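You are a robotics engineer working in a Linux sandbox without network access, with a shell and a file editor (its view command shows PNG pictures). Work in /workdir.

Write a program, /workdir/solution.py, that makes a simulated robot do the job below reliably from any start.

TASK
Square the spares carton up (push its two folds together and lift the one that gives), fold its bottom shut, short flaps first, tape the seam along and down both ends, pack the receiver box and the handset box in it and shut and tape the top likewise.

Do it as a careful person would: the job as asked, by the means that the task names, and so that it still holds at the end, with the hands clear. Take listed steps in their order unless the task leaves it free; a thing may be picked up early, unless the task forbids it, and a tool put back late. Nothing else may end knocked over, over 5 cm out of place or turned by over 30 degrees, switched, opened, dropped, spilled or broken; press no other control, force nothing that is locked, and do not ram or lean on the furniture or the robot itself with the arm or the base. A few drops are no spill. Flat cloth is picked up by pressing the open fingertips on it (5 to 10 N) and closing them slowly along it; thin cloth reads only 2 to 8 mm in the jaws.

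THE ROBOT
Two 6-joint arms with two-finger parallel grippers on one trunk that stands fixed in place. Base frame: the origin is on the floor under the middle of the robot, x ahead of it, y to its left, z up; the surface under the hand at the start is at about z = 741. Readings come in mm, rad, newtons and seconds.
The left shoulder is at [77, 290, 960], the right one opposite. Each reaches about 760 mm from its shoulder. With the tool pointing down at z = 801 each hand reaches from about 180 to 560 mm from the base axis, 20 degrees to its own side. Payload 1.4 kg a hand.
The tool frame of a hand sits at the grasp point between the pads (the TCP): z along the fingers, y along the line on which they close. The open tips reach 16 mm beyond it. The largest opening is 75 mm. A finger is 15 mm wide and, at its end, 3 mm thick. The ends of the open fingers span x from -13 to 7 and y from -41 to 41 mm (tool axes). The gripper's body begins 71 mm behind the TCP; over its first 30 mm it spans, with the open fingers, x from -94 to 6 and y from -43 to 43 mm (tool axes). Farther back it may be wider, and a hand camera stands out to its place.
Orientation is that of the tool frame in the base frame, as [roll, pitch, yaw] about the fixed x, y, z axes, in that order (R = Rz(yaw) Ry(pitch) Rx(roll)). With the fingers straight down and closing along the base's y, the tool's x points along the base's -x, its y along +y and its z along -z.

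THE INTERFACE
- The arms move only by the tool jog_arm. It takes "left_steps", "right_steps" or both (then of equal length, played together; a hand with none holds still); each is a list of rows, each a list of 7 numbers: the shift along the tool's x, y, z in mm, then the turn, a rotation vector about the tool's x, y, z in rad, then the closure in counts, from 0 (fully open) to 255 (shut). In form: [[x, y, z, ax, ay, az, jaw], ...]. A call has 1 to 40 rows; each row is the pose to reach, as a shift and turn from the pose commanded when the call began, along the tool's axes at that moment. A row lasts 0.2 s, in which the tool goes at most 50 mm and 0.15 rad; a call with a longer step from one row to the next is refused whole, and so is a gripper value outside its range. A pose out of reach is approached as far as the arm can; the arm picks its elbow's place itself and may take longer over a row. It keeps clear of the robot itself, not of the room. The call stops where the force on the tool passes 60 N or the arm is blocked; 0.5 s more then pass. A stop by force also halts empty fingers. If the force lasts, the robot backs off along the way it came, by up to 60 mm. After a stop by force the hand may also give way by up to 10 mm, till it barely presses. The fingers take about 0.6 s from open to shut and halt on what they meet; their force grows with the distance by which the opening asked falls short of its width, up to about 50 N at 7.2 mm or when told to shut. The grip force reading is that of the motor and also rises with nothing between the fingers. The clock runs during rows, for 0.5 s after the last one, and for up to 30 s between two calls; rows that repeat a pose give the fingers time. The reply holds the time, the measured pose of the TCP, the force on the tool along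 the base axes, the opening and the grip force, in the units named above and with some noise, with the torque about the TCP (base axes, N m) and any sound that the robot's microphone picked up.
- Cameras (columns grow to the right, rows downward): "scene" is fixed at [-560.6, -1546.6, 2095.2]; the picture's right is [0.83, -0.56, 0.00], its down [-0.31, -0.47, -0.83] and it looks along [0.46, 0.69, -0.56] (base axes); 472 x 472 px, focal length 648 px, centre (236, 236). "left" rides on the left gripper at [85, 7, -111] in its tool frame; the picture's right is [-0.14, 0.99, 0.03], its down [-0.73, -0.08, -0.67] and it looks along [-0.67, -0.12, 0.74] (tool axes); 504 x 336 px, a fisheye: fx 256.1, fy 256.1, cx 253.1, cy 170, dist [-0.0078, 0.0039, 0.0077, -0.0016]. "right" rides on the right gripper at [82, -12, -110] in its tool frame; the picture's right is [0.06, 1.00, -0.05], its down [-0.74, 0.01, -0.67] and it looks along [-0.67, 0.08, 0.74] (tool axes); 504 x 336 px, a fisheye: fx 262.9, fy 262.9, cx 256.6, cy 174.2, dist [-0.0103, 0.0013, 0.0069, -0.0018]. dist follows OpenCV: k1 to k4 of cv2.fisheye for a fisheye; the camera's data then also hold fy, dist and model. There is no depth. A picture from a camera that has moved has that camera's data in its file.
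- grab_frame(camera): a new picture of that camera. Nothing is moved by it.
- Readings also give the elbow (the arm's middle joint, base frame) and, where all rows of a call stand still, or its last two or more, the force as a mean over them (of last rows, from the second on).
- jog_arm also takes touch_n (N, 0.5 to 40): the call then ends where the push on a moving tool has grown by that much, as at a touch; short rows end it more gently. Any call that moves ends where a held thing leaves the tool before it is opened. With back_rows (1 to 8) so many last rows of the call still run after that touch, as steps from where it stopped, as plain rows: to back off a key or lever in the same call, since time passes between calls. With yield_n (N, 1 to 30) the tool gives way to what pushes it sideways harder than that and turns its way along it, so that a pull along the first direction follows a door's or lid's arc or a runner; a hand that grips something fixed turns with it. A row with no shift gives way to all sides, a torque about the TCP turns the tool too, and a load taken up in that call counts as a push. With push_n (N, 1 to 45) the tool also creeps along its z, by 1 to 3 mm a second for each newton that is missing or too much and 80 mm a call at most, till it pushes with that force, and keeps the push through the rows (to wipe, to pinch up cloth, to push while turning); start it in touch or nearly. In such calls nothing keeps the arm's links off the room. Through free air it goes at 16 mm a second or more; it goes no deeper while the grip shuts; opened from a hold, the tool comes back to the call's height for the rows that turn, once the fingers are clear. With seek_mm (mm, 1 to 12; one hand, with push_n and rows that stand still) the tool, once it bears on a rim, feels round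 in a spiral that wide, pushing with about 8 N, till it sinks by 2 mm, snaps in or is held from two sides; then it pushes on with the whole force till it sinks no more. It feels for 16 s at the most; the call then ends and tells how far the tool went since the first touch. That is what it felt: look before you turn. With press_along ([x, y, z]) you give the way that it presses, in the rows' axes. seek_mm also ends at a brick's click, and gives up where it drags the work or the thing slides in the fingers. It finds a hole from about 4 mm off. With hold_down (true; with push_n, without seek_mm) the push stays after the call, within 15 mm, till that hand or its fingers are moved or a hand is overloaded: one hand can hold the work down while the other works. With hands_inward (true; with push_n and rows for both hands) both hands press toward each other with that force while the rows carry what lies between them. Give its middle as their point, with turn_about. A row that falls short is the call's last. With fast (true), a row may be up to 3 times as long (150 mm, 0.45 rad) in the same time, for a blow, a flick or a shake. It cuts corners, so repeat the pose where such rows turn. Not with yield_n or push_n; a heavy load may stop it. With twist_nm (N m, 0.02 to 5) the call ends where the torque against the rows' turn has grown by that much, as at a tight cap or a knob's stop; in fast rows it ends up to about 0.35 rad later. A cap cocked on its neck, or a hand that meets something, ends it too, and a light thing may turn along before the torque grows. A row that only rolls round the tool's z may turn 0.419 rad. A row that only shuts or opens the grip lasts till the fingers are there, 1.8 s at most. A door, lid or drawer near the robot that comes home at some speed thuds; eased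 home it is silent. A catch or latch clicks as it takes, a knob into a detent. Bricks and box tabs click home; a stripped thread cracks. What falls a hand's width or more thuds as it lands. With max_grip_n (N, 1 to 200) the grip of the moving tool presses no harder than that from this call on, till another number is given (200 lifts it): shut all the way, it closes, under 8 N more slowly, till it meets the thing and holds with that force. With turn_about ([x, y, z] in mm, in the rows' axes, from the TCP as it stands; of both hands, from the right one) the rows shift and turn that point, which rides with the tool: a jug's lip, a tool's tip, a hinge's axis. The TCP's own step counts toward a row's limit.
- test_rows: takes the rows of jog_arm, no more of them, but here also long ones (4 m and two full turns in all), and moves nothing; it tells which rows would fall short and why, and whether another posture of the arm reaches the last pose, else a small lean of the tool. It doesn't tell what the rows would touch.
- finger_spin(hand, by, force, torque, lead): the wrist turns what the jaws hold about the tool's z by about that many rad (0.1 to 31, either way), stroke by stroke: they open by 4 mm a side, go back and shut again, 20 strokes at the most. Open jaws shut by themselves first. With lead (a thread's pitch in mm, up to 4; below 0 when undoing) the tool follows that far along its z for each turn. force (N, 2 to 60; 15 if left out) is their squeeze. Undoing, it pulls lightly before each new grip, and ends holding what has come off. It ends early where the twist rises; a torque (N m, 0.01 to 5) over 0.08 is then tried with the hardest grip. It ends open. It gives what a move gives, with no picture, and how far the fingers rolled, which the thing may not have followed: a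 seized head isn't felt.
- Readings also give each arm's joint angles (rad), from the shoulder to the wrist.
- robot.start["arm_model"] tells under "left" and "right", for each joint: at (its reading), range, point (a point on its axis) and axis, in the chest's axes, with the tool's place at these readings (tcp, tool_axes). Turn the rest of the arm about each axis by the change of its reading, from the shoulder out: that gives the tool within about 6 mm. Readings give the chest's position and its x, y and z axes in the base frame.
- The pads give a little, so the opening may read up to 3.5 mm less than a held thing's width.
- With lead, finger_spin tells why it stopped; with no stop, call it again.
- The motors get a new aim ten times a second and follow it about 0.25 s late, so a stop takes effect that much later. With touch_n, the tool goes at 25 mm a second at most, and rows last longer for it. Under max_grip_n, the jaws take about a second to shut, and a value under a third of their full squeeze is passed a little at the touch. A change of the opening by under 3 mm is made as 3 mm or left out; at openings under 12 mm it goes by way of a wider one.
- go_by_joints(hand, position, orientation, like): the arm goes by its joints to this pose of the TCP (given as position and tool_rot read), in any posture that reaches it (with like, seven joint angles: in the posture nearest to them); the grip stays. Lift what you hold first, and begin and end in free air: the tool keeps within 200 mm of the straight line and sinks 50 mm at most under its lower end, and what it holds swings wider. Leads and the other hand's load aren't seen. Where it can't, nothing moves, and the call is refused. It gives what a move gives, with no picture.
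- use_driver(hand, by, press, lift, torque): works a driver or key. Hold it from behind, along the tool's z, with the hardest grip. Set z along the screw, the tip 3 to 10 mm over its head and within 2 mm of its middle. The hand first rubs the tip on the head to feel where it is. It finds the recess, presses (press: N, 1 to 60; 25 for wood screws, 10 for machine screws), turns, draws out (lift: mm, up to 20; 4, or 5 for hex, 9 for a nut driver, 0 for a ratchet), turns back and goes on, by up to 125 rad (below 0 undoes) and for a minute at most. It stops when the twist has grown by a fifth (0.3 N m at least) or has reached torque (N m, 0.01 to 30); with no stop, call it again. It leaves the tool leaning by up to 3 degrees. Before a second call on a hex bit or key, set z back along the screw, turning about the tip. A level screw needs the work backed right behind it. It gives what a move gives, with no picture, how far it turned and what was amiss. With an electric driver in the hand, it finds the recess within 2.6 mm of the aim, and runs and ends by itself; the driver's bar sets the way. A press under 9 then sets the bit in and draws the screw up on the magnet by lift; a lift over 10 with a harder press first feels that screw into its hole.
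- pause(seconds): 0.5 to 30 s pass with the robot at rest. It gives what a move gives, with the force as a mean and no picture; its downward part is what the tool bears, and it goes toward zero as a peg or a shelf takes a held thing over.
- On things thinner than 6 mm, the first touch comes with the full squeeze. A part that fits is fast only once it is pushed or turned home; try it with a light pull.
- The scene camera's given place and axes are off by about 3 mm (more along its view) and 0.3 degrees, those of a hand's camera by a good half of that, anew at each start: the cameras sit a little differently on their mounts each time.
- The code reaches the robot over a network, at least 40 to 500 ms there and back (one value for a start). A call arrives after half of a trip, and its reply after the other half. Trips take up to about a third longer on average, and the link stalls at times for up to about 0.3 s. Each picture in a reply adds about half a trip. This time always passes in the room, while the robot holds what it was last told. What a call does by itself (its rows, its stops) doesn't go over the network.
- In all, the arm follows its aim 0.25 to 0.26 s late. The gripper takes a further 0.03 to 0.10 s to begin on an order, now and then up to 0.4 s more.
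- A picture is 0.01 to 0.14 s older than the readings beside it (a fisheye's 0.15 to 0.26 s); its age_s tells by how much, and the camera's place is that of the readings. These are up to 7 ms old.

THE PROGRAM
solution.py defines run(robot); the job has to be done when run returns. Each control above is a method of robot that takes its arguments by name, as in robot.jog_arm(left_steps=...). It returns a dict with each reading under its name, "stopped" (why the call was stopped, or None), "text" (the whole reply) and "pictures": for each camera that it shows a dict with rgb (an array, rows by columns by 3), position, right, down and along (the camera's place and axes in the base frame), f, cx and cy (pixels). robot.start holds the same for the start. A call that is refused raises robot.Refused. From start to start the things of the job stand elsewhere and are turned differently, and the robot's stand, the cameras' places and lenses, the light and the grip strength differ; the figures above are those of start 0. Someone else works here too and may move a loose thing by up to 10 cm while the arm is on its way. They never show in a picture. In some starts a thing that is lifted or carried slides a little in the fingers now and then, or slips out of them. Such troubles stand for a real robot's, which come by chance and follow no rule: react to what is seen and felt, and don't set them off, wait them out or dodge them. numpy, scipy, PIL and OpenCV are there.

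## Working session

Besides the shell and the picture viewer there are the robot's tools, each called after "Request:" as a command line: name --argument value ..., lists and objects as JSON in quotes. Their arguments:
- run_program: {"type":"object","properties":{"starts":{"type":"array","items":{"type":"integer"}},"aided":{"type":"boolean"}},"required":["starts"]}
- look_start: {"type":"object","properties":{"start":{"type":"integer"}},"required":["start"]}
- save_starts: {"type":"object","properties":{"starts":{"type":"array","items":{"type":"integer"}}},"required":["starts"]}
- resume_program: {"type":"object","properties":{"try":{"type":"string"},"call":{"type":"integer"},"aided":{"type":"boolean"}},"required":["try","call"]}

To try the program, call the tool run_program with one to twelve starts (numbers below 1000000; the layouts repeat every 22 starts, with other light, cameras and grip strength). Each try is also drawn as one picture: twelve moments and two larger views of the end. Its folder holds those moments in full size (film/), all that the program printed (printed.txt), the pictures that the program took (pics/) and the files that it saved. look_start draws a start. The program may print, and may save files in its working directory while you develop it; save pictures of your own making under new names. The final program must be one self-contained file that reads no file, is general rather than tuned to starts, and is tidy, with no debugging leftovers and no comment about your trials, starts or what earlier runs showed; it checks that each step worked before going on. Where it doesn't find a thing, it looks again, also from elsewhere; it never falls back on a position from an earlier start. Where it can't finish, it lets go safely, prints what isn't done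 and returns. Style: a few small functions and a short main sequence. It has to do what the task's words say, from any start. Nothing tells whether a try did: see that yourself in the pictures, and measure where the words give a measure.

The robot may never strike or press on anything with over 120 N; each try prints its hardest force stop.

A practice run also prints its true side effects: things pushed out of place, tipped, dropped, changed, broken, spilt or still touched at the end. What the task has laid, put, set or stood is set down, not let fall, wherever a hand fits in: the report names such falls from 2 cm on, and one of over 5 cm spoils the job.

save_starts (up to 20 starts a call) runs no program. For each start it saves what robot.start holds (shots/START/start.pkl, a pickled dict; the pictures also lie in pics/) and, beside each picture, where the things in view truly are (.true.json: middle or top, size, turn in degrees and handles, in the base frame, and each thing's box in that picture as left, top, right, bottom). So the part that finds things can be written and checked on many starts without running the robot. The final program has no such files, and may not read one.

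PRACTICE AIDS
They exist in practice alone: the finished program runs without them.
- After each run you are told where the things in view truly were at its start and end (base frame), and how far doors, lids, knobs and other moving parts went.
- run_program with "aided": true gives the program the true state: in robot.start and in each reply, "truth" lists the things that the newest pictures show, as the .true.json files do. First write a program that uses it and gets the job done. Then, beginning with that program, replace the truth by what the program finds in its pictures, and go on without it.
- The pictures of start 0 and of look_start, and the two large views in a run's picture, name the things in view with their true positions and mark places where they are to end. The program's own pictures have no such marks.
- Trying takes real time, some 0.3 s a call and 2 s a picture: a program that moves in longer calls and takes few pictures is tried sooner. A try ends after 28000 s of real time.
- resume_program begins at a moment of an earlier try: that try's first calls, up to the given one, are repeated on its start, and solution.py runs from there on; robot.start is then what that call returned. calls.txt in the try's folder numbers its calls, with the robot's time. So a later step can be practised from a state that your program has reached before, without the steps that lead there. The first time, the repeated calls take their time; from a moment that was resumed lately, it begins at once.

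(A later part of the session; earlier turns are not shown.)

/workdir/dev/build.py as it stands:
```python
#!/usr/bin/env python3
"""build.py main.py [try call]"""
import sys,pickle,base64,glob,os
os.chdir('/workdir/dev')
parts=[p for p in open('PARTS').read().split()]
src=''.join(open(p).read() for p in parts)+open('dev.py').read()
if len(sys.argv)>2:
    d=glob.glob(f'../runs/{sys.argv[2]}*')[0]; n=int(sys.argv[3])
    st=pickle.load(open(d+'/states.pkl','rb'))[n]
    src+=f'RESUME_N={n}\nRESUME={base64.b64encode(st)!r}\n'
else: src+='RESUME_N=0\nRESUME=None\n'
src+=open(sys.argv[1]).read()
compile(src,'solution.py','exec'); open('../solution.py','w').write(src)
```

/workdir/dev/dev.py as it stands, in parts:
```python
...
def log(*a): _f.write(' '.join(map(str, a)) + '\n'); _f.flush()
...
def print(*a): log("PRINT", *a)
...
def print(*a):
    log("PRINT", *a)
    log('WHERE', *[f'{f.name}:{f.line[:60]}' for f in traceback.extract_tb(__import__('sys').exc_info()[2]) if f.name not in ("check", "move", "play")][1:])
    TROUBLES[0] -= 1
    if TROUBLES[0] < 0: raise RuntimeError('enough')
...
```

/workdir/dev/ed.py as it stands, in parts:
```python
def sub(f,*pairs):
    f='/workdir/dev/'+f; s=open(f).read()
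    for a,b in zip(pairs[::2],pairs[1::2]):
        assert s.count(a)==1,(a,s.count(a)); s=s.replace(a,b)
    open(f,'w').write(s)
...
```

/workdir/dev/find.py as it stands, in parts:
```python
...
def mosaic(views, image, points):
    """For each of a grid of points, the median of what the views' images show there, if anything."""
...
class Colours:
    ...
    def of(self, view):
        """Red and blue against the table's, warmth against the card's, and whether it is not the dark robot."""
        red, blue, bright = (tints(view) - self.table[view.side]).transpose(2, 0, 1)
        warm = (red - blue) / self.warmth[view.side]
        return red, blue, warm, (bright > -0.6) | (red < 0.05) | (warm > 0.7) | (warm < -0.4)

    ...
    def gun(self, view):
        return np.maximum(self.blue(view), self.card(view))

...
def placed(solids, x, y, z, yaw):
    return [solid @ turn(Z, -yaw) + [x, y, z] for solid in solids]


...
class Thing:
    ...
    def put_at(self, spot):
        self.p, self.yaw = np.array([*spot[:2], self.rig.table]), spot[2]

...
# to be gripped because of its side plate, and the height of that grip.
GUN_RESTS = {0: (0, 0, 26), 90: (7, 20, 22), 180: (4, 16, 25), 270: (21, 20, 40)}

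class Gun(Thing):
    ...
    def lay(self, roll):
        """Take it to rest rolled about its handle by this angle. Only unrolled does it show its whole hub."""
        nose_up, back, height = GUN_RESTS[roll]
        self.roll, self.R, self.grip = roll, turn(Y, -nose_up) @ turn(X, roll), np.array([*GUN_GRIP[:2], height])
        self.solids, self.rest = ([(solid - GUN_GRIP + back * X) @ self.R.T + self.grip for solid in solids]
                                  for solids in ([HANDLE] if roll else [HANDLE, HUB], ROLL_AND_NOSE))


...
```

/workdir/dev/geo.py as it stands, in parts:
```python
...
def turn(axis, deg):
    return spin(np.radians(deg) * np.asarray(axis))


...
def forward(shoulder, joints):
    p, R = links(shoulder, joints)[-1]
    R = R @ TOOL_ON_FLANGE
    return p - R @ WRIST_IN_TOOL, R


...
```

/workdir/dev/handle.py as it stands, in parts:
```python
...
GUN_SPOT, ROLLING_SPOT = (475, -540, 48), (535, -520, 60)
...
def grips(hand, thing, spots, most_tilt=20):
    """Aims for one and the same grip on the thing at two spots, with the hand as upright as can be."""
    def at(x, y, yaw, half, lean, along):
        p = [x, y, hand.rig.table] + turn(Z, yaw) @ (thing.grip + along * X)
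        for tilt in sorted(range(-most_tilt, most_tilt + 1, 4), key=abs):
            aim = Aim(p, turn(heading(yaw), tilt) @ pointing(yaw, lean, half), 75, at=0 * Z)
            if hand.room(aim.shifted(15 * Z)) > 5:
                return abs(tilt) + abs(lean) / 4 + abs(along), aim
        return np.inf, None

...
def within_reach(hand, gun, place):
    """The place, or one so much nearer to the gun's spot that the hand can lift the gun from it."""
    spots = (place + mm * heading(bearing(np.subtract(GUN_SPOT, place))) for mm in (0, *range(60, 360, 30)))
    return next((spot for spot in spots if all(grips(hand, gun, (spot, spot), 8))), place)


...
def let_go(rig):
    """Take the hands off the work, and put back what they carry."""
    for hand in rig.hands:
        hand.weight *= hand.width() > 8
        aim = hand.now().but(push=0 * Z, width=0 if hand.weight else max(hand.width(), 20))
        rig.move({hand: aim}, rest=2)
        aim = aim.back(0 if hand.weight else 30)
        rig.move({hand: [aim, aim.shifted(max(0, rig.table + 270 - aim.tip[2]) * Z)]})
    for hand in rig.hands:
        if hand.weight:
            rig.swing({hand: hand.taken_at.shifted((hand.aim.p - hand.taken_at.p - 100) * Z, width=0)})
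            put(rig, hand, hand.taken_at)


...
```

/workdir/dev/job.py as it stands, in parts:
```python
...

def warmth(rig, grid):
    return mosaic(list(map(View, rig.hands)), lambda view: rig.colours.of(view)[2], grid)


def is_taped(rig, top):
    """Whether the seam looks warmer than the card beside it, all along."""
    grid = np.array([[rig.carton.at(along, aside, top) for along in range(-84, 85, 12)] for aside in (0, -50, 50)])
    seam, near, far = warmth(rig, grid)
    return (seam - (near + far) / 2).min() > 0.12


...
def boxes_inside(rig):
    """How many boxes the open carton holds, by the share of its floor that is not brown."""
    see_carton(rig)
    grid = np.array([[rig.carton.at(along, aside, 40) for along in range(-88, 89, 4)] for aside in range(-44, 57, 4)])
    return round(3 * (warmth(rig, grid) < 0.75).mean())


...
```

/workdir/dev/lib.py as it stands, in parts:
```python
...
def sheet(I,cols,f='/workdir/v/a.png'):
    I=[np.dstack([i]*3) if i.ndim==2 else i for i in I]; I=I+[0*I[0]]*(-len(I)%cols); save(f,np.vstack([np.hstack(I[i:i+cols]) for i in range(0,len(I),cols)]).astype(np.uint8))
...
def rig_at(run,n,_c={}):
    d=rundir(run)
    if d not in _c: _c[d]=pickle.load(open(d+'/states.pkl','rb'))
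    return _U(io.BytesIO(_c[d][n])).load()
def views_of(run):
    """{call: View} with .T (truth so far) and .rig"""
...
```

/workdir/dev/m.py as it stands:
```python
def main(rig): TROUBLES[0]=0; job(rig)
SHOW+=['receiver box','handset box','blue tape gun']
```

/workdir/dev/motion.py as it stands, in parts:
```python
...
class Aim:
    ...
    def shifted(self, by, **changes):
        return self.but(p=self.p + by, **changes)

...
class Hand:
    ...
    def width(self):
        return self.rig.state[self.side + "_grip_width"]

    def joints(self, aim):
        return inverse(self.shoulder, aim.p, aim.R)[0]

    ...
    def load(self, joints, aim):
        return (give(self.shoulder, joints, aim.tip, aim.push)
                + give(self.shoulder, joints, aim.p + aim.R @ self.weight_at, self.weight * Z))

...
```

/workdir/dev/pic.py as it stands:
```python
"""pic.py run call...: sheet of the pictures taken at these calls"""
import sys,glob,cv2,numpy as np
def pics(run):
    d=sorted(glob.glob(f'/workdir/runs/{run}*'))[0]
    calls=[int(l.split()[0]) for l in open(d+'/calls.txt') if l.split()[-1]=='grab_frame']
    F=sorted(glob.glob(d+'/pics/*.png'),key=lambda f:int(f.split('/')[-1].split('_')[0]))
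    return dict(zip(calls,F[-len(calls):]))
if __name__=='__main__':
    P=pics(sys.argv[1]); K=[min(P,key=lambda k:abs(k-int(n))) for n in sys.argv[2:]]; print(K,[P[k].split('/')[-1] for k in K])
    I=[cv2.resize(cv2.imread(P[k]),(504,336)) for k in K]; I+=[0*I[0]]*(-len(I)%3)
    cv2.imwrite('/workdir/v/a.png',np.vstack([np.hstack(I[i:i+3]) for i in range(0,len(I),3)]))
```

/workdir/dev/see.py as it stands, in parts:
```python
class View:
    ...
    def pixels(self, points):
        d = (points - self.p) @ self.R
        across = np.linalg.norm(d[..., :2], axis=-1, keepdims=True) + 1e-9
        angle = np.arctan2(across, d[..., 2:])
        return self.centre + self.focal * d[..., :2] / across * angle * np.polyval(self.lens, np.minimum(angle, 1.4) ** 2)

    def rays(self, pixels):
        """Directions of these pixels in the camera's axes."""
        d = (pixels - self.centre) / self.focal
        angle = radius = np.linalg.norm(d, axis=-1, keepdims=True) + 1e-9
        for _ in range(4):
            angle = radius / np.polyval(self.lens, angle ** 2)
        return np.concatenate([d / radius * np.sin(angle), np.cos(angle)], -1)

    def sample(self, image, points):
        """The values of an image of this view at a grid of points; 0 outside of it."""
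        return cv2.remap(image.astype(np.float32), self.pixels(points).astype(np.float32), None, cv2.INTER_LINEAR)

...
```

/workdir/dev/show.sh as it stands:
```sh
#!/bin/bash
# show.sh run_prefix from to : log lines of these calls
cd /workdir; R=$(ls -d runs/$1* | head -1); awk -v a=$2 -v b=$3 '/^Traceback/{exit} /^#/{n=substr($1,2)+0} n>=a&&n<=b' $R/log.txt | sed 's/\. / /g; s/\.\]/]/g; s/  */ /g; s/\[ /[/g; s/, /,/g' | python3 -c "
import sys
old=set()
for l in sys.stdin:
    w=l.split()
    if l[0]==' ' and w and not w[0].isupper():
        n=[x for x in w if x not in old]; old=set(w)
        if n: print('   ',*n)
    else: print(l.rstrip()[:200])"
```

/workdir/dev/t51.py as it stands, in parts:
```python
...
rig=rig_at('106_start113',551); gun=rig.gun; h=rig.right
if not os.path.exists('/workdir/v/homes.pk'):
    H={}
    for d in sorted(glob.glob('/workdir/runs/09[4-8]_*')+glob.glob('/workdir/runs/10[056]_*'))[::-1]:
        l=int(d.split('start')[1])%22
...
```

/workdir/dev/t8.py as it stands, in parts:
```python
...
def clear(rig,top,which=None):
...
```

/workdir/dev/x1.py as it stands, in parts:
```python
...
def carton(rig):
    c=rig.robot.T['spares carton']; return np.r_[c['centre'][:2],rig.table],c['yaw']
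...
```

```bash
cd /workdir && dev/show.sh 107_start145 205 243 | cut -c1-200; python3 dev/pic.py 107_start145 239 240 241 242 605 606 607 608 705
```

```text
#206 see_carton 553 L [442 196 1281] e [0 0 1] w0 R [446 -195 1276] e [2 0 1] w0
 SEEN carton [469.9 -97.6] -37.9 err [-3.6 -2.6] -3.6 clarity 0.96
#209 take 560 R [467 -570 917] e [-1 0 3] w75
    bB=46 fB=45 rB=94 spa[423,-152,865]y-37t90 rec[571,315,761]y-7t0 han[418,327,758]y0t0 blu[483,-538,773]y48t0
 SEEN tape gun [482.4 -537.8] 47.7 err [-0.6 0.2] -0.3 clarity 0.92
#211 take 562 R [449 -600 881] e [-1 0 0] w75
#212 take 564 R [461 -586 768] e [-1 -1 1] w75
#213 take 566 R [461 -586 768] e [-1 -1 -1] w22
    blu[483,-537,773]y48t0
 SEAT [-1.2 0.5 3.2]
#215 tape 570 R [401 -526 958] e [-1 -1 -2] w22
    fB=45 rB=94 blu[421,-478,960]y48t0
#216 see_carton 572 L [442 196 1281] e [0 0 1] w0
 SEEN carton [471.1 -99.9] -37.8 err [-2.4 -4.9] -3.5 clarity 0.94
#218 lay_tape 580 L [424 -63 1000] e [2 -3 4] w72 R [590 -192 955] e [3 -1 -7] w22
    lW=87 blu[645,-233,1086]y138t91
#219 lay_tape 586 L [424 -63 915] e [-3 2 6] w37 f [1 -1 -20]
    spa[421,-150,865]y-37t90
 SEAT [-1.7 0.3 4.5]
#221 lay_tape 589 R [562 -170 869] e [-2 0 -2] w22
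    blu[615,-209,1003]y138t91
#222 lay_tape 592 L [424 -63 915] e [-1 1 8] w37 f [4 -3 -20] R [562 -170 869] e [-1 2 -2] w22 f [-4 2 0] TEXT heard: rip
    blu[615,-209,1002]y138t91
#223 lay_tape 593 R [562 -170 909] e [-2 1 -4] w22 f [-4 3 1] TEXT heard: rip
    blu[615,-210,1040]y142t90
 ROLLER in carton [121 1] z -11 in gun [-1 -2 1]
#224 lay_tape 596 L [424 -63 915] e [-3 1 6] w37 f [1 -1 -20] R [566 -173 909] e [-2 1 0] w22
    spa[421,-151,865]y-37t90 blu[618,-212,1046]y138t91
#225 lay_tape 600 R [541 -154 927] e [3 1 0] w22 f [0 -1 -6] TEXT heard: rip
    blu[595,-192,1063]y135t91
 ROLLER in carton [95 6] z 10 in gun [-1 -3 1]
#226 lay_tape 603 R [487 -112 927] e [12 -6 1] w22 f [-1 1 -6] TEXT heard: rip
    blu[545,-157,1066]y126t91
 ROLLER in carton [40 4] z 11 in gun [-1 -3 3]
#227 lay_tape 611 L [497 -54 915] e [-1 -2 6] w0 f [0 0 -18]
    blu[545,-157,1066]y127t91
#228 lay_tape 612 L [497 -54 915] e [-1 -2 6] w0 f [0 0 -21]
#229 lay_tape 620 R [398 -43 927] e [2 -4 3] w22 f [0 0 -6] TEXT heard: rip,rip,rip,rip
    blu[328,9,1049]y-37t91
 ROLLER in carton [-80 1] z 10 in gun [-1 -2 3]
#230 lay_tape 624 R [378 -33 905] e [-2 5 -2] w22
    blu[305,26,1027]y-36t92
#231 lay_tape 626 L [497 -54 915] e [-2 -2 5] w0 f [-3 3 -21] R [378 -33 905] e [-2 6 -1] w22 f [4 -4 0] TEXT heard: rip
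    blu[305,25,1027]y-36t92
#232 lay_tape 628 R [378 -33 873] e [-1 7 1] w22 f [4 -4 0] TEXT heard: rip
    blu[306,27,997]y-35t92
 ROLLER in carton [-112 6] z -44 in gun [-1 -1 2]
#233 lay_tape 631 R [378 -33 873] e [-5 8 2] w22 f [7 -3 -2] TEXT heard: snap
    blu[340,-2,1021]y-33t92
 ROLLER in carton [-117 5] z -43 in gun [-2 -2 1]
#234 lay_tape 633 L [497 -54 915] e [-1 -1 6] w0 f [0 1 -21] R [374 -29 873] e [-3 2 0] w22 f [3 1 -2]
    blu[338,-2,1018]y-36t91
#235 lay_tape 637 L [497 -54 995] e [0 1 3] w0 R [354 -14 873] e [-2 -3 -6] w22
    blu[319,12,1010]y-37t90
#236 lay_tape 641 L [442 196 1281] e [0 0 -3] w0
#237 lay_tape 647 R [590 -192 975] e [2 0 1] w22
    blu[644,-232,1114]y135t91
#238 put 654 R [461 -586 838] e [-3 -2 1] w22
    blu[480,-540,844]y48t1
#239 put 656 R [461 -586 766] e [-1 -2 2] w22
    blu[482,-541,774]y48t1
#240 release 657 R [461 -586 768] e [-1 -2 1] w75
    blu[482,-541,773]y47t0
#241 release 661 R [466 -571 917] e [1 1 -2] w75
    rB=94
#242 see_carton 666 L [442 196 1281] e [0 0 0] w0 R [446 -195 1276] e [1 0 2] w0
    rB=94 rW=87
 SEEN carton [470.1 -96 ] -38.8 err [3.1 -0.5] -1.6 clarity 0.97
 SIZES [89.8 89.7 88.4]
PRINT Trouble: the tape does not hold.
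WHERE tape:check(see_flaps(rig,top,62,62,28)[2] > 70 and is_taped(r
[243, 243, 243, 243, 609, 609, 609, 609, 706] ['284_left.png', '284_left.png', '284_left.png', '284_left.png', '666_left.png', '666_left.png', '666_left.png', '666_left.png', '765_left.png']
```

View /workdir/v/a.png

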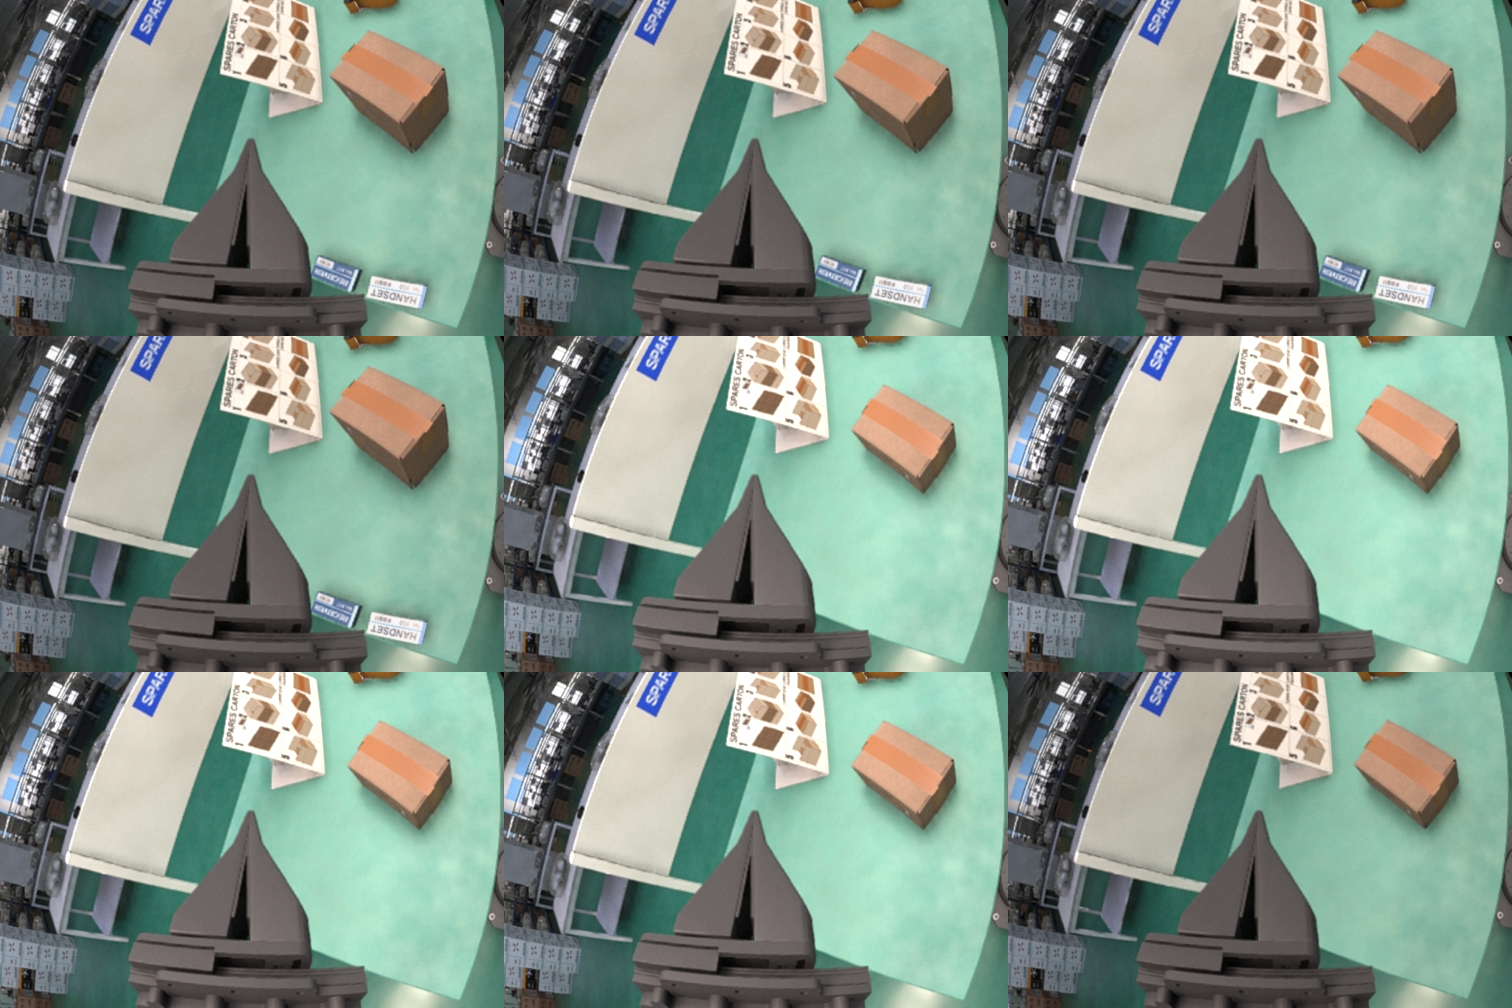

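```bash
cd /workdir && cat dev/t53.py; cat > dev/t54.py <<'EOF'
exec(open('/workdir/dev/lib.py').read())
np.set_printoptions(precision=2)
V=views_of('107_start145')
for n,top in ((243,173),(609,104),(706,104)):
    vs=[V[n],V[n+1]]; rig=rig_at('107_start145',n+2)
    grid = np.array([[rig.carton.at(along, aside, top) for along in range(-84, 85, 12)] for aside in (0, -50, 50)])
    print(n,rig.colours.warmth,rig.colours.table)
    for v in vs:
        s,a,b=mosaic([v], lambda view: rig.colours.of(view)[2], grid); print(v.side,s-(a+b)/2,'card',a.mean(),b.mean())
        print('   rgb',v.sample(v.rgb,grid).mean(1).round().tolist())
I=[]
for n,top in ((243,173),(609,104)):
    rig=rig_at('107_start145',n+2)
    grid = np.array([[rig.carton.at(along, aside, top) for along in range(-84, 85, 12)] for aside in (0, -50, 50)])
    for v in (V[n],V[n+1]):
        c=v.pixels(grid.mean((0,1))); M=np.array([[3,0,220-3*c[0]],[0,3,220-3*c[1]]]); im=cv2.warpAffine(v.rgb,M,(440,440))
        for p in v.pixels(grid).reshape(-1,2): cv2.circle(im,tuple(np.int32(3*(p-c)+220)),1,(0,0,255),-1)
        I.append(im)
sheet(I,4)
EOF
python3 dev/t54.py
```

```text
"""margins of the checks in all recent logs"""
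import glob,re,numpy as np,collections
S=collections.defaultdict(list)
def E(l,side):
    m=re.search(side+r' \[[^\]]*\] e \[([^\]]*)\]',l); return np.array(m[1].split(),float) if m else None
for f in sorted(glob.glob('/workdir/runs/09[578]_*/log.txt')+glob.glob('/workdir/runs/1[0-9][0-9]_*/log.txt')):
    r=f.split('/')[-2].replace('_start',':'); L=open(f).read().split('\n'); prev=None;k=0
    for l in L:
        m=re.match(r'#(\d+) (\w+)',l)
        if m:
            k=k+1 if m[2]==prev else 0; prev=m[2]; n=m[1]
            if m[2]=='lay_tape' and k==1 and E(l,'L') is not None: S['shut<10'].append((E(l,'L')[2],r))
            if m[2]=='lay_tape' and 'heard' in l and E(l,'R') is not None and 'stopped' not in l: S['stroke<22'].append((round(np.linalg.norm(E(l,'R'))),r+'#'+n+'/'+str(k)))
            if m[2]=='gives' and E(l,'L') is not None and E(l,'R') is None: S['long<26'].append((round(np.linalg.norm(E(l,'L'))),r))
            if m[2]=='gives' and E(l,'L') is not None and E(l,'R') is not None: S['fold<25'].append((round(np.linalg.norm(E(l,'R'))),r))
            if m[2]=='lay_in' and k in(1,2,3) and 'stopped' not in l: S['in<19'].append((round(np.linalg.norm(E(l,'L'))),r))
            if m[2]=='overfold': S['over<28'].append((round(np.linalg.norm(E(l,'L') if E(l,'L') is not None else E(l,'R'))),r))
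            if m[2]=='take' and k==2: S['take<15'].append((round(np.linalg.norm(E(l,'L') if E(l,'L') is not None else E(l,'R'))),r))
        m=re.match(r' +SEEN (\w+).*clarity (.*)',l)
        if m: S['clarity '+m[1]].append((-float(m[2]),r+'#'+n))
for k,v in S.items():
    v.sort(reverse=True); print(k,len(v),'median',np.median([x[0] for x in v]),'|',*[f'{a:g}@{b}' for a,b in v[:9]])
243 {'left': np.float64(0.626022681593895), 'right': np.float64(0.6166255176067352)} {'left': array([-0.31, -0.12,  5.29], dtype=float32), 'right': array([-0.25, -0.11,  5.45], dtype=float32)}
left [0.36 0.4  0.43 0.45 0.48 0.51 0.52 0.51 0.51 0.52 0.55 0.56 0.55 0.56 0.58] card 0.991081 0.9999647
   rgb [[210.0, 138.0, 97.0], [199.0, 155.0, 128.0], [199.0, 154.0, 127.0]]
right [-0.27 -0.18 -0.15 -0.04  0.04  0.08  0.16  0.21  0.25  0.31  0.35  0.39  0.41  0.41  0.43] card 0.9571274 0.9621609
   rgb [[254.0, 191.0, 145.0], [252.0, 193.0, 159.0], [254.0, 194.0, 159.0]]
609 {'left': np.float64(0.626022681593895), 'right': np.float64(0.6166255176067352)} {'left': array([-0.31, -0.12,  5.29], dtype=float32), 'right': array([-0.25, -0.11,  5.45], dtype=float32)}
left [0.28 0.33 0.39 0.43 0.45 0.45 0.47 0.49 0.5  0.51 0.51 0.5  0.51 0.52 0.53] card 0.9916533 0.9884795
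   rgb [[234.0, 155.0, 112.0], [217.0, 169.0, 139.0], [226.0, 176.0, 146.0]]
right [-0.24 -0.19 -0.11 -0.07 -0.    0.03  0.13  0.18  0.24  0.27  0.31  0.32  0.38  0.41  0.41] card 0.99204266 0.9678608
   rgb [[254.0, 187.0, 145.0], [240.0, 181.0, 148.0], [251.0, 190.0, 156.0]]
706 {'left': np.float64(0.626022681593895), 'right': np.float64(0.6166255176067352)} {'left': array([-0.31, -0.12,  5.29], dtype=float32), 'right': array([-0.25, -0.11,  5.45], dtype=float32)}
left [0.32 0.35 0.39 0.42 0.45 0.48 0.48 0.49 0.48 0.51 0.51 0.51 0.52 0.55 0.54] card 1.0036784 0.9993435
   rgb [[200.0, 132.0, 94.0], [185.0, 143.0, 118.0], [193.0, 149.0, 123.0]]
right [-0.29 -0.25 -0.18 -0.1  -0.03  0.02  0.08  0.16  0.22  0.26  0.3   0.31  0.36  0.38  0.38] card 0.96767676 0.9140997
   rgb [[254.0, 195.0, 152.0], [250.0, 190.0, 156.0], [254.0, 199.0, 164.0]]
```

View /workdir/v/a.png

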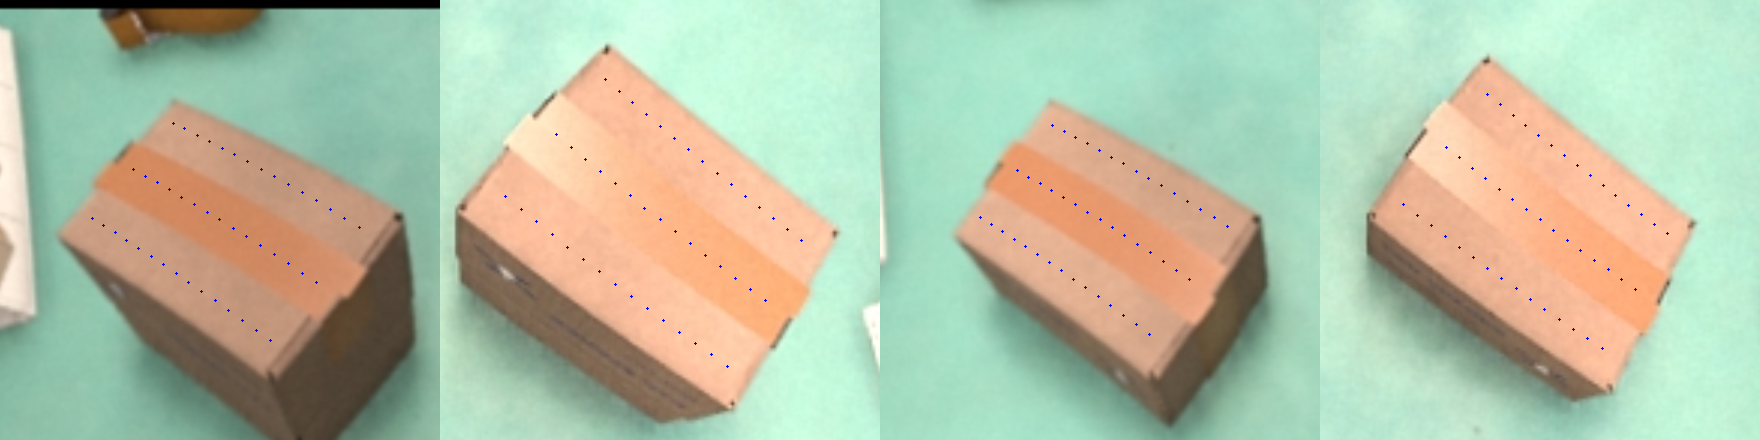

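```bash
cd /workdir && cat > dev/t55.py <<'EOF'
exec(open('/workdir/dev/lib.py').read())
import re,warnings; warnings.simplefilter('ignore')
from multiprocessing import Pool
def one(d):
    run=os.path.basename(d); out=[]
    try:
        L=[l for l in open(d+'/log.txt') if l[0]=='#']; V=views_of(run)
    except Exception as e: return out
    armed=False
    for l in L:
        if 'snap' in l: armed=True
        if 'let_go' in l and False: armed=False
        if armed and 'see_carton' in l:
            armed=False; n=int(l.split()[0][1:])+1
            if n not in V or n+1 not in V: continue
            try: rig=rig_at(run,n+2)
            except Exception: continue
            top=104 if len(rig.carton.solids)==9 else 173
            grid = np.array([[rig.carton.at(along, aside, top) for along in range(-84, 85, 12)] for aside in (0, -50, 50, -38, 38)])
            W=np.array([mosaic([v], lambda view: rig.colours.of(view)[2], grid) for v in (V[n],V[n+1])])
            B=np.array([mosaic([v], lambda view: -rig.colours.of(view)[1], grid) for v in (V[n],V[n+1])])
            c=W[:,0]-(W[:,1]+W[:,2])/2; b=B[:,0]-(B[:,1]+B[:,2])/2; neg=W[:,3]-(W[:,1]+W[:,2])/2
            out.append((run.replace('_start',':')+'#%d'%n,np.nanmean(c,0).min(),np.nanmax(c,0).min(),np.nanmax(b,0).min(),np.median(np.nanmax(neg,0))))
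    rig_at.__defaults__[0].clear()
    return out
R=sum(Pool(3).map(one,sorted(glob.glob('/workdir/runs/09[4-8]_*')+glob.glob('/workdir/runs/10[0-7]_*')),1),[])
print(len(R))
for k,name in ((1,'mean'),(2,'max'),(3,'yellow max')):
    R.sort(key=lambda r:r[k]); print(name,'median %.2f'%np.median([r[k] for r in R]),*['%.2f@%s'%(r[k],r[0]) for r in R[:16]])
print('card only',np.percentile([r[4] for r in R],[5,50,95,100]).round(2).tolist())
EOF
time python3 dev/t55.py
```

```text
144
mean median 0.40 -0.01@107:145#803 0.01@107:145#706 0.02@107:145#609 0.05@107:145#243 0.05@107:145#900 0.09@107:145#997 0.10@107:145#340 0.15@107:145#1106 0.15@098:99#479 0.17@106:137#510 0.19@098:99#285 0.20@106:137#238 0.21@105:113#618 0.21@106:136#487 0.22@097:94#671 0.22@105:122#421
max median 0.51 0.26@098:99#479 0.27@105:122#421 0.28@107:145#609 0.29@105:122#227 0.30@098:99#285 0.31@107:145#803 0.32@097:107#587 0.32@107:145#706 0.32@107:145#900 0.33@107:145#997 0.33@107:145#1106 0.34@095:86#431 0.34@097:107#388 0.35@100:119#422 0.36@107:145#340 0.36@107:145#243
yellow max median 0.20 0.07@107:145#609 0.08@098:99#479 0.08@107:145#900 0.08@107:145#706 0.08@107:145#803 0.09@107:145#340 0.09@107:145#1106 0.09@098:99#285 0.10@107:145#997 0.10@106:135#233 0.10@107:145#243 0.10@107:147#421 0.11@106:135#444 0.11@107:147#227 0.11@097:107#587 0.11@105:127#421
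card only [-0.01, 0.0, 0.01, 0.03]
real	1m7.496s
user	1m58.982s
sys	0m9.247s
```

```bash
cd /workdir && python3 dev/pic.py 107_start141 490 495 500 487 612 510; ls runs/107_start141/fit_49* 
```

```text
[490, 495, 500, 487, 612, 510] ['546_right.png', '551_right.png', '557_right.png', '543_left.png', '671_right.png', '567_left.png']
runs/107_start141/fit_490.png
runs/107_start141/fit_495.png
```

View /workdir/v/a.png

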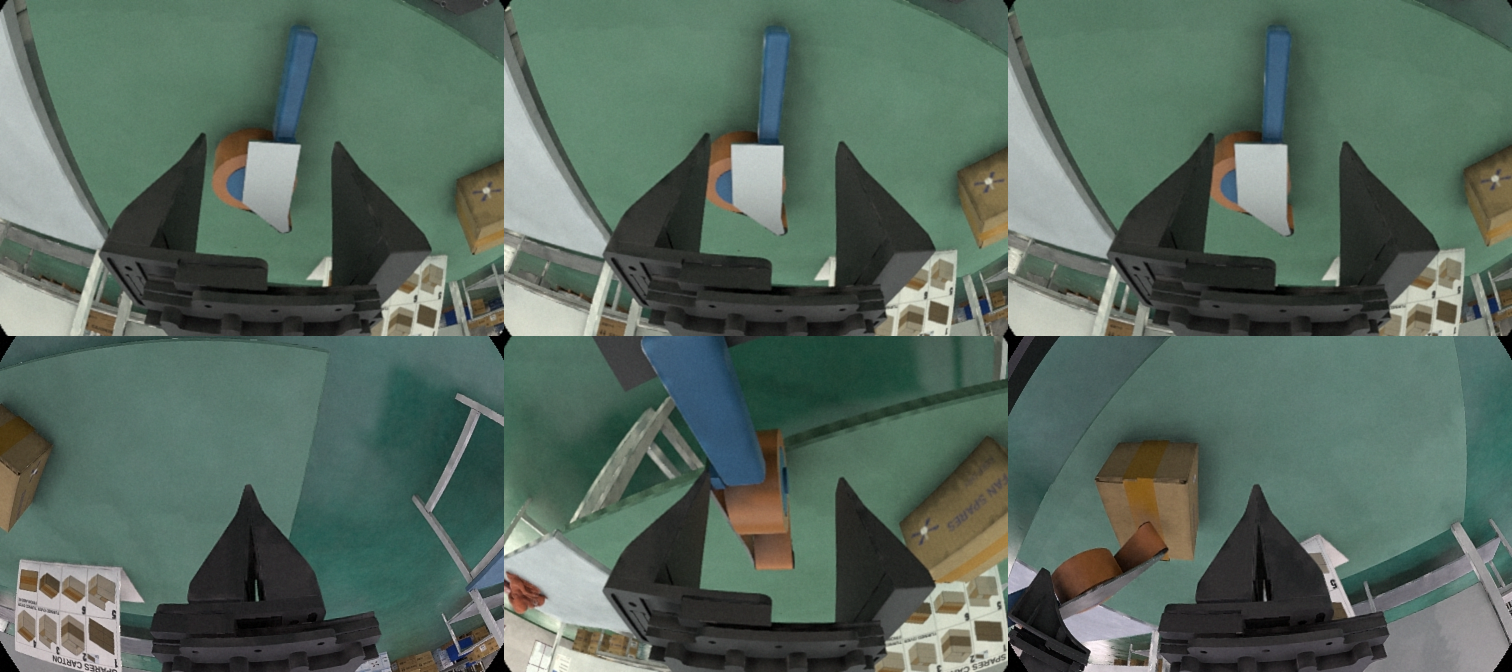

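```bash
cd /workdir && cat > dev/t56.py <<'EOF'
exec(open('/workdir/dev/lib.py').read())
V=views_of('107_start141'); v=V[490]; rig=rig_at('107_start141',491); g=rig.gun
for px,z in (((249,142),56),((300,145),56),((290,232),66),((303,27),35)):
    r=v.rays(np.array(px,float))@v.R.T; p=v.p+r*(rig.table+z-v.p[2])/r[2]; print(px,((p-g.p)@turn(Z,g.yaw)-g.grip).round())
EOF
python3 dev/t56.py; for f in runs/09[1-8]_*/log.txt runs/10[0-7]_*/log.txt; do grep -A6 "right hand): the held thing left" $f | awk -v r=$(echo $f | cut -d/ -f2) '/held thing/{if(h)print r,h,b; h=$1" "$2" "$3$4","$5","$6; match($0,/row [0-9]+/); h=h" "substr($0,RSTART,RLENGTH)} /blu\[/{match($0,/blu\[[^]]*\]y[-0-9]*t[0-9]*/); b=substr($0,RSTART,RLENGTH)} END{if(h)print r,h,b}'; done; grep -l "ROLL [1-9]" runs/09*/log.txt runs/10*/log.txt
```

```text
(249, 142) [ 24. -38.  31.]
(300, 145) [20. 15. 31.]
(290, 232) [189.  40.  41.]
(303, 27) [-95.  -4.  10.]
091_start21 #227 put 605R,[,457. row 26 
097_start89 #89 carry 203R,[,581. row 4 blu[610, -452, 777]y-27t0
097_start89 #583 put 1491R,[,461. row 22 blu[758, -329, 776]y103t174
097_start93 #255 carry 469R,[645.,68. row 4 
098_start103 #406 put 1104R,[,452. row 1 blu[515, -585, 781]y48t90
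098_start93 #439 put 1155R,[,458. row 21 blu[754, -279, 765]y92t176
106_start113 #495 lay_tape 1256L,[409.,-49. row 18 blu[707, -289, 773]y126t0
107_start141 #433 put 1258R,[,539. row 10 blu[564, -595, 770]y18t175
107_start146 #429 put 1175R,[,457. row 4 blu[462, -567, 761]y42t0
runs/101_start103/log.txt
runs/102_start93/log.txt
runs/107_start141/log.txt
```

```bash
cd /workdir && for r in 101_start103 102_start93; do echo == $r; grep -A22 "ROLL 180" runs/$r/log.txt | sed 's/  */ /g; s/\. / /g' | grep -v "^ *[a-z][A-Z]=[-0-9 a-zA-Z=]*$" | cut -c1-150 | head -24; done; ls runs | tail -30 | tr '\n' ' '; cat dev/go.sh
```

```text
== 101_start103
== 102_start93
 ROLL 180 [ 703.2 -298.3 90.6]
#495 carry 1262 L [ 325 371 1052.] e [-2 1 0] w0
#496 take 1268 R [ 669 -409 887.] e [0 0 4] w54
 bT=90 fT=90 lT=94 rT=93 spa[507, -36, 790]y-36t90 blu[707, -294, 765]y86t175
 bT=90 fT=90 lT=94 rT=93 spa[507, -36, 790]y-36t90 blu[708, -295, 765]y86t176
 SEEN tape gun [ 673.6 -307.5] 84.7 err [-34.4 -12.5] -1.3 clarity 0.86
#498 take 1270 R [ 654 -372 872.] e [-1 -1 3] w54
 bT=90 fT=90 lT=94 rT=93 spa[507, -36, 790]y-36t90 blu[705, -294, 765]y86t174
#499 take 1272 R [ 686 -359 764.] e [ 1 -1 5] w54
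 bT=90 fT=90 lT=94 rT=93 spa[507, -36, 790]y-36t90 blu[705, -295, 765]y86t175
#500 take 1274 R [ 686 -359 764.] e [ 4 -1 11] w24 f [ 2 0 -3]
 bT=90 fT=90 lT=94 rT=93 spa[507, -36, 790]y-36t90 blu[704, -293, 771]y86t166
#501 carry 1276 R [ 631 -348 764.] e [ 9 -1 10] w24
 bT=90 fT=90 lT=94 rT=93 spa[507, -36, 790]y-36t90 blu[671, -283, 772]y86t163
#502 release 1277 R [ 631 -348 764.] e [4 0 6] w55
 bT=90 fT=90 lT=94 rT=93 spa[507, -36, 790]y-36t90 blu[673, -283, 765]y85t176
#503 release 1280 R [ 587 -405 894.] e [ 0 1 -4] w55
 bT=90 fT=90 lT=94 rT=93 spa[507, -36, 790]y-36t90 blu[669, -283, 765]y81t176
 SEEN tape gun [ 629.7 -291.1] 79.5 err [-39.3 -8.1] -1.5 clarity 0.85
#505 take 1283 R [ 590 -396 890.] e [ 0 -1 2] w75
 SEEN tape gun [ 636 -291.9] 79.3 err [-33 -8.9] -1.7 clarity 0.86
#507 take 1285 R [ 622 -356 872.] e [2 0 4] w75
#508 take 1287 R [ 643 -344 760.] e [ 3 -2 6] w75
--
103_start127 103_start128 103_start129 104_start127 105_start109 105_start113 105_start122 105_start124 105_start127 105_start129 106_start113 106_start124 106_start130 106_start131 106_start132 106_start133 106_start134 106_start135 106_start136 106_start137 107_start138 107_start139 107_start140 107_start141 107_start142 107_start143 107_start144 107_start145 107_start146 107_start147 #!/bin/bash
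# go.sh run call [dry tweaks]: build dev/m.py for a resume; spoil solution.py if the dry run fails
cd /workdir; python3 dev/build.py m.py $1 $2 || echo "fail (" > solution.py
O=$(python3 dev/dry.py "$@" 2>&1); if [ -n "$O" ]; then grep -E "line .* in|Trouble|Error" /tmp/dry/log.txt | tail -n 7; echo "$O" | tail -n 1; cp solution.py /tmp/dry/solution.py; echo "fail (" > solution.py; fi
cat /tmp/dry/warn.txt
```

```bash
cd /workdir/dev && cat ed.py && python3 - <<'EOF'
from ed import sub
sub('handle.py','abs(lean) / 4 + abs(along), aim','abs(lean) / 4 + 10 * abs(along), aim',
    'width=0 if hand.weight else max(hand.width(), 20))','width=0 if hand.weight else min(hand.width() + 20, 75))')
sub('find.py','180: (4, 16, 25)','180: (4, 32, 25)')
sub('job.py','''def warmth(rig, grid):
    return mosaic(list(map(View, rig.hands)), lambda view: rig.colours.of(view)[2], grid)
''','''def warmth(rig, hands, grid):
    return mosaic(list(map(View, hands)), lambda view: rig.colours.of(view)[2], grid)
''','''    """Whether the seam looks warmer than the card beside it, all along."""''','''    """Whether the whole seam looks warmer than the card beside it. One camera will do, since tape can glare."""''',
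'''    seam, near, far = warmth(rig, grid)
    return (seam - (near + far) / 2).min() > 0.12''','''    return np.fmax(*([1, -0.5, -0.5] @ warmth(rig, [hand], grid) for hand in rig.hands)).min() > 0.1''',
'(warmth(rig, grid) < 0.75)','(warmth(rig, rig.hands, grid) < 0.75)')
EOF
grep -n "warmth" dev.py; cd ..; cat > dev/t57.py <<'EOF'
exec(open('/workdir/dev/lib.py').read())
rig=rig_at('106_start113',551); gun=rig.gun; h=rig.right; gun.lay(0)
H=pickle.load(open('/workdir/v/homes.pk','rb'))
for l in sorted(H):
    w=within_reach(h,gun,H[l]); a,b=grips(h,gun,(w,np.array(GUN_SPOT,float))); gun.put_at(w)
    P=(np.vstack(placed(gun.solids+gun.rest,*gun.p,gun.yaw))-a.p)@a.R
    j0,j1=h.joints(a.shifted(35*Z)),h.joints(b.shifted(35*Z))
    print(l,round(min((p+P@R.T)[:,2].min()-rig.table for p,R in (forward(h.shoulder,j0+s*(j1-j0)) for s in (.25,.5,.75)))),end=' | ')
EOF
python3 dev/t57.py; echo; python3 dev/t51.py
```

```text
def sub(f,*pairs):
    f='/workdir/dev/'+f; s=open(f).read()
    for a,b in zip(pairs[::2],pairs[1::2]):
        assert s.count(a)==1,(a,s.count(a)); s=s.replace(a,b)
    open(f,'w').write(s)
def between(f,a,b,new):
    f='/workdir/dev/'+f; s=open(f).read(); assert s.count(a)==1,(a,s.count(a)); i=s.index(a); j=s.index(b,i+1) if b else len(s)
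    open(f,'w').write(s[:i]+new+s[j:])
0 35 | 1 10 | 2 35 | 3 -4 | 4 33 | 5 -24 | 6 28 | 7 32 | 8 36 | 9 28 | 10 30 | 11 20 | 12 30 | 13 35 | 14 35 | 15 33 | 16 28 | 17 33 | 18 35 | 19 31 | 20 20 | 21 35 | 
0 [ 475. -514.   58.] 0 (0, 10) | 1 [ 638. -448.  -25.] 0 (0, 20) | 2 [ 503. -521.   33.] 0 (0, 10) | 3 [ 578. -674.  -17.] 0 (0, 40) | 4 [ 538. -497.   18.] 0 (0, 10) | 5 [ 640. -656.  -19.] 0 (-8, 40) | 6 [ 611. -675.   75.] 150 (-56, 10) (-12, 10) | 7 [ 582. -571.   43.] 60 (-16, 10) (-4, 10) | 8 [ 555. -581.   40.] 60 (-12, 10) (0, 10) | 9 [ 592. -473.  -15.] 0 (0, 10) | 10 [ 529. -633.   48.] 60 (-20, 10) (-8, 10) | 11 [ 594. -518.  -10.] 0 (0, 20) | 12 [ 529. -532.   56.] 0 (-8, 10) | 13 [ 442. -621.   31.] 0 (0, 10) | 14 [ 502. -545.   49.] 0 (0, 10) | 15 [ 528. -563.    7.] 0 (0, 10) | 16 [ 575. -512.   46.] 0 (-8, 10) | 17 [ 487. -539.   76.] 0 (-4, 10) | 18 [ 549. -538.   61.] 60 (-12, 10) (0, 10) | 19 [ 507. -360.    3.] 0 (0, 10) | 20 [ 657. -393.   22.] 0 (0, 30) | 21 [ 441. -600.   50.] 0 (0, 10) | 
560 -330    D  60   0   0   0   0   0   0   0   0   0   0   0   0   0   0  60   e
620 -330    D   D  90  60   0   0   0   0   0   0   0   0   0  60  60 180   L   D
680 -300    D   D 180  90  90  60   0   0   0   0   0   0  60 180 150 300   L   D
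740 -330    D   D 240 180 180 120  60   0   0   0  60  60 210 240 300   D   L   L
500 -560   60   0   0   0   0   0   0   0   0   0   0   0   0   0  60  60   D   D
600 -500    D  90  60  60   0   0   0   0   0   0   0   0  60  60 120 150   D   D
520 -680  120  90  60  60   0   0   0   0   0   0   0  90  90  90 150   D   D   D
```

```bash
cd /workdir && cat dev/m.py dev/build.py dev/all.sh; cat dev/dev.py | head -120
```

```text
def main(rig): TROUBLES[0]=0; job(rig)
SHOW+=['receiver box','handset box','blue tape gun']
#!/usr/bin/env python3
"""build.py main.py [try call]"""
import sys,pickle,base64,glob,os
os.chdir('/workdir/dev')
parts=[p for p in open('PARTS').read().split()]
src=''.join(open(p).read() for p in parts)+open('dev.py').read()
if len(sys.argv)>2:
    d=glob.glob(f'../runs/{sys.argv[2]}*')[0]; n=int(sys.argv[3])
    st=pickle.load(open(d+'/states.pkl','rb'))[n]
    src+=f'RESUME_N={n}\nRESUME={base64.b64encode(st)!r}\n'
else: src+='RESUME_N=0\nRESUME=None\n'
src+=open(sys.argv[1]).read()
compile(src,'solution.py','exec'); open('../solution.py','w').write(src)
#!/bin/bash
# build the whole job with logging (no dry run)
cd /workdir; python3 dev/build.py ${1:-m_all.py} && python3 -m pyflakes solution.py 2>/dev/null | grep -i undefined; true


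# ---------------- dev only ----------------
import pickle, base64, builtins, traceback
np.set_printoptions(precision=1, suppress=True, linewidth=250)
_f = open('log.txt', 'w')
def log(*a): _f.write(' '.join(map(str, a)) + '\n'); _f.flush()
def _short(n): return n.replace('spares carton', 'c').replace(' flap', '').replace(' bottom', 'B').replace(' top', 'T').replace(' wall','W').replace('c ','').replace('front','f').replace('back','b').replace('left','l').replace('right','r')
def felt(self):
    joints = self.joints(self.aim)
    per_newton = np.transpose([give(self.shoulder, joints, self.aim.tip, axis) for axis in (X, Y, Z)])
    return self.aim.push + np.linalg.lstsq(per_newton, joints - self.joints_now(), rcond=None)[0]
Hand.felt = felt
def print(*a): log("PRINT", *a)
class Spy:
    def __init__(s, robot, n=0):
        s.r, s.n, s.start, s.Refused, s.rig = robot, n, robot.start, robot.Refused, None
        s.T = {t['name']: t for t in robot.start.get('truth', [])}; s.states = {}; s.rec = []
    def __getattr__(s, name):
        def call(**kw):
            r = getattr(s.r, name)(**kw); s.n += 1
            s.T.update({t['name']: t for t in r.get('truth', [])})
            s.rec.append((s.n, name, {k: v for k, v in r.items() if k != 'pictures'}, {c: {k: v for k, v in p.items() if k != 'rgb'} for c, p in r.get('pictures', {}).items()}))
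            who = [f.name for f in traceback.extract_stack()[:-1] if f.name not in ('play', 'move', 'swing', '__init__', '<listcomp>', 'look', 'grasp', 'stroke', 'straddle')][-1]
            o = [f'#{s.n} {who[:12]}', kw.get('camera', '%.0f' % r.get('time', 0))]
            if s.rig is not None:
                if 'left_position' in r:
                    s.rig.state = r
                    for h in (s.rig.left, s.rig.right):
                        if h.side + '_steps' in kw:
                            a = h.now(); o += [h.side[0].upper(), h.aim.tip.round(), 'e', (a.tip - h.aim.tip).round().astype(int), 'w%.0f' % h.width()] + (['f', h.felt().round().astype(int)] if abs(h.felt()).max() > 2 else [])
                s.snap()
            ex = ' | '.join(l for l in r['text'].split('\n') if not l.startswith(('time:', 'left_', 'right_', 'chest ', 'right joints allow', 'left joints allow', 'taken')))
            if ex: o += ['TEXT', ex]
            if name != 'grab_frame': log(*o)
            t = sorted(f"{_short(t['name'])}={t['now']:.0f}" for t in r.get('truth', []) if 'now' in t and abs(t['now']) > 2 and not (abs(t['now'] - 90) < 1 and 'top' not in t['name']) and 'back wall' not in t['name'])
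            t += [f"{t['name'][:3]}{[int(x) for x in t['centre']]}y{t.get('yaw',0):.0f}t{t.get('tilt','')}" for t in r.get('truth', []) if t['name'] in SHOW]
            if t and t != s.__dict__.get('_t'): log('        ', *t); s._t = t
            return r
        return call
    def snap(s):
        rig = s.rig; robot, state = rig.robot, rig.state
        rig.robot, rig.state = None, {k: v for k, v in state.items() if k not in ('pictures', 'truth', 'text')}
        s.states[s.n] = _dumps(rig); rig.robot, rig.state = robot, state
SHOW = ['spares carton']
import io
class _P(pickle.Pickler):
    def persistent_id(s, o):
        return o.__name__ if isinstance(o, type) and globals().get(o.__name__) is o and o.__module__ == __name__ else None
class _U(pickle.Unpickler):
    def persistent_load(s, n): return globals()[n]
def _dumps(o):
    b = io.BytesIO(); _P(b).dump(o); return b.getvalue()
def keep(name, o): open(name + '.pk', 'wb').write(_dumps(o))
def run(robot):
    spy = Spy(robot, RESUME_N)
    try:
        if RESUME:
            rig = _U(io.BytesIO(base64.b64decode(RESUME))).load(); rig.robot = spy
        else:
            rig = Rig(spy)
        spy.rig = rig
        main(rig)
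    except Exception:
        log(traceback.format_exc())
    if spy.rig is not None: spy.snap()
    pickle.dump(spy.states, open('states.pkl', 'wb')); pickle.dump(spy.rec, open('rec.pkl', 'wb'))
def true_carton(T):
    """centre of the walls' box and yaw from the truth"""
    W = [T.get('spares carton' + n) for n in (' left wall', ' right wall')]
    a, b = (np.array(w['centre']) for w in W); return (a + b) / 2, bearing(b - a)
def report(rig, thing):
    T = rig.robot.T
    try:
        if thing.name == 'carton': c, yaw = true_carton(T)
        else: t = T[thing.name.replace('tape', 'blue tape')]; c, yaw = t['centre'], t['yaw']
        log('   SEEN', thing.name, thing.p[:2], '%.1f' % thing.yaw, 'err', (thing.p - c)[:2], '%.1f' % wrap(thing.yaw - yaw, 180), 'clarity %.2f' % thing.clarity)
    except (KeyError, TypeError): log('   SEEN', thing.name, thing.p[:2], '%.1f' % thing.yaw, 'clarity %.2f' % thing.clarity)
_locate = Thing.locate
def _loc(self, views, within=(30, 30, 15), shape=None, sizes=(), spread=()):
    if DRY:
        if shape: self.solids = shape(*sizes)
        return list(sizes)
    r = _locate(self, views, within, shape, sizes, spread); report(self.rig, self)
    if r: log('   SIZES', np.array(r))
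    if len(views) < 5:
        I = []
        for v in views:
            im = v.rgb.copy()
            for s in placed(self.solids, *self.p, self.yaw):
                P = np.vstack([np.linspace(a, b, 12) for a in s for b in s])
                cv2.polylines(im, [cv2.convexHull(np.int32(v.pixels(P) * 16))], True, (255, 0, 0), 1, cv2.LINE_AA, 4)
            I.append(im)
        cv2.imwrite('fit_%03d.png' % self.rig.robot.n, np.hstack(I)[..., ::-1])
    return r
Thing.locate = _loc
DRY = False
_check = check
def check(holds, trouble):
    if not DRY: _check(holds, trouble)
def peek(rig, c='scene'): rig.robot.grab_frame(camera=c)
def tr(rig):
    if DRY or not rig.robot.T: return
    t = rig.robot.T['blue tape gun']; c = np.array(t['centre']); h = np.array(t['handles'][0]) - c; a = rig.right.now()
    G = a.R @ HAND_ON_GUN.T; e = np.cross(unit(G @ [-94, -17, 0]), unit(h)); p = c + spin(e) @ G @ [142, -51, 0]
    t = rig.robot.T['spares carton']; C = turn(Z, t['yaw'])
    log('   ROLLER in carton', ((p - t['centre']) @ C - 70 * Y * (1 if t['centre'][2] > 825 else -1))[:2].round(), 'z %.0f' % (p[2] - t['centre'][2] - 53), 'in gun', ((p - a.p) @ G - ROLLER + GUN_GRIP).round())
TROUBLES = [7]
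def print(*a):
    log("PRINT", *a)
    log('WHERE', *[f'{f.name}:{f.line[:60]}' for f in traceback.extract_tb(__import__('sys').exc_info()[2]) if f.name not in ("check", "move", "play")][1:])
    TROUBLES[0] -= 1
    if TROUBLES[0] < 0: raise RuntimeError('enough')
_let_go = let_go
def let_go(rig): peek(rig); _let_go(rig)
_rih = seat_of_gun
def seat_of_gun(rig):
    if DRY: return 0 * Z
    r = _rih(rig); log('   SEAT', r); return r
def job(rig, first=0):
```

```bash
cd /workdir && dev/all.sh; pkill -f mem.log; free -m | head -2; df -h /workdir | tail -1
```

```text
               total        used        free      shared  buff/cache   available
Mem:            3983         394        2060          13        1789        3589
/dev/vda        252G   27G   56G  33% /
```

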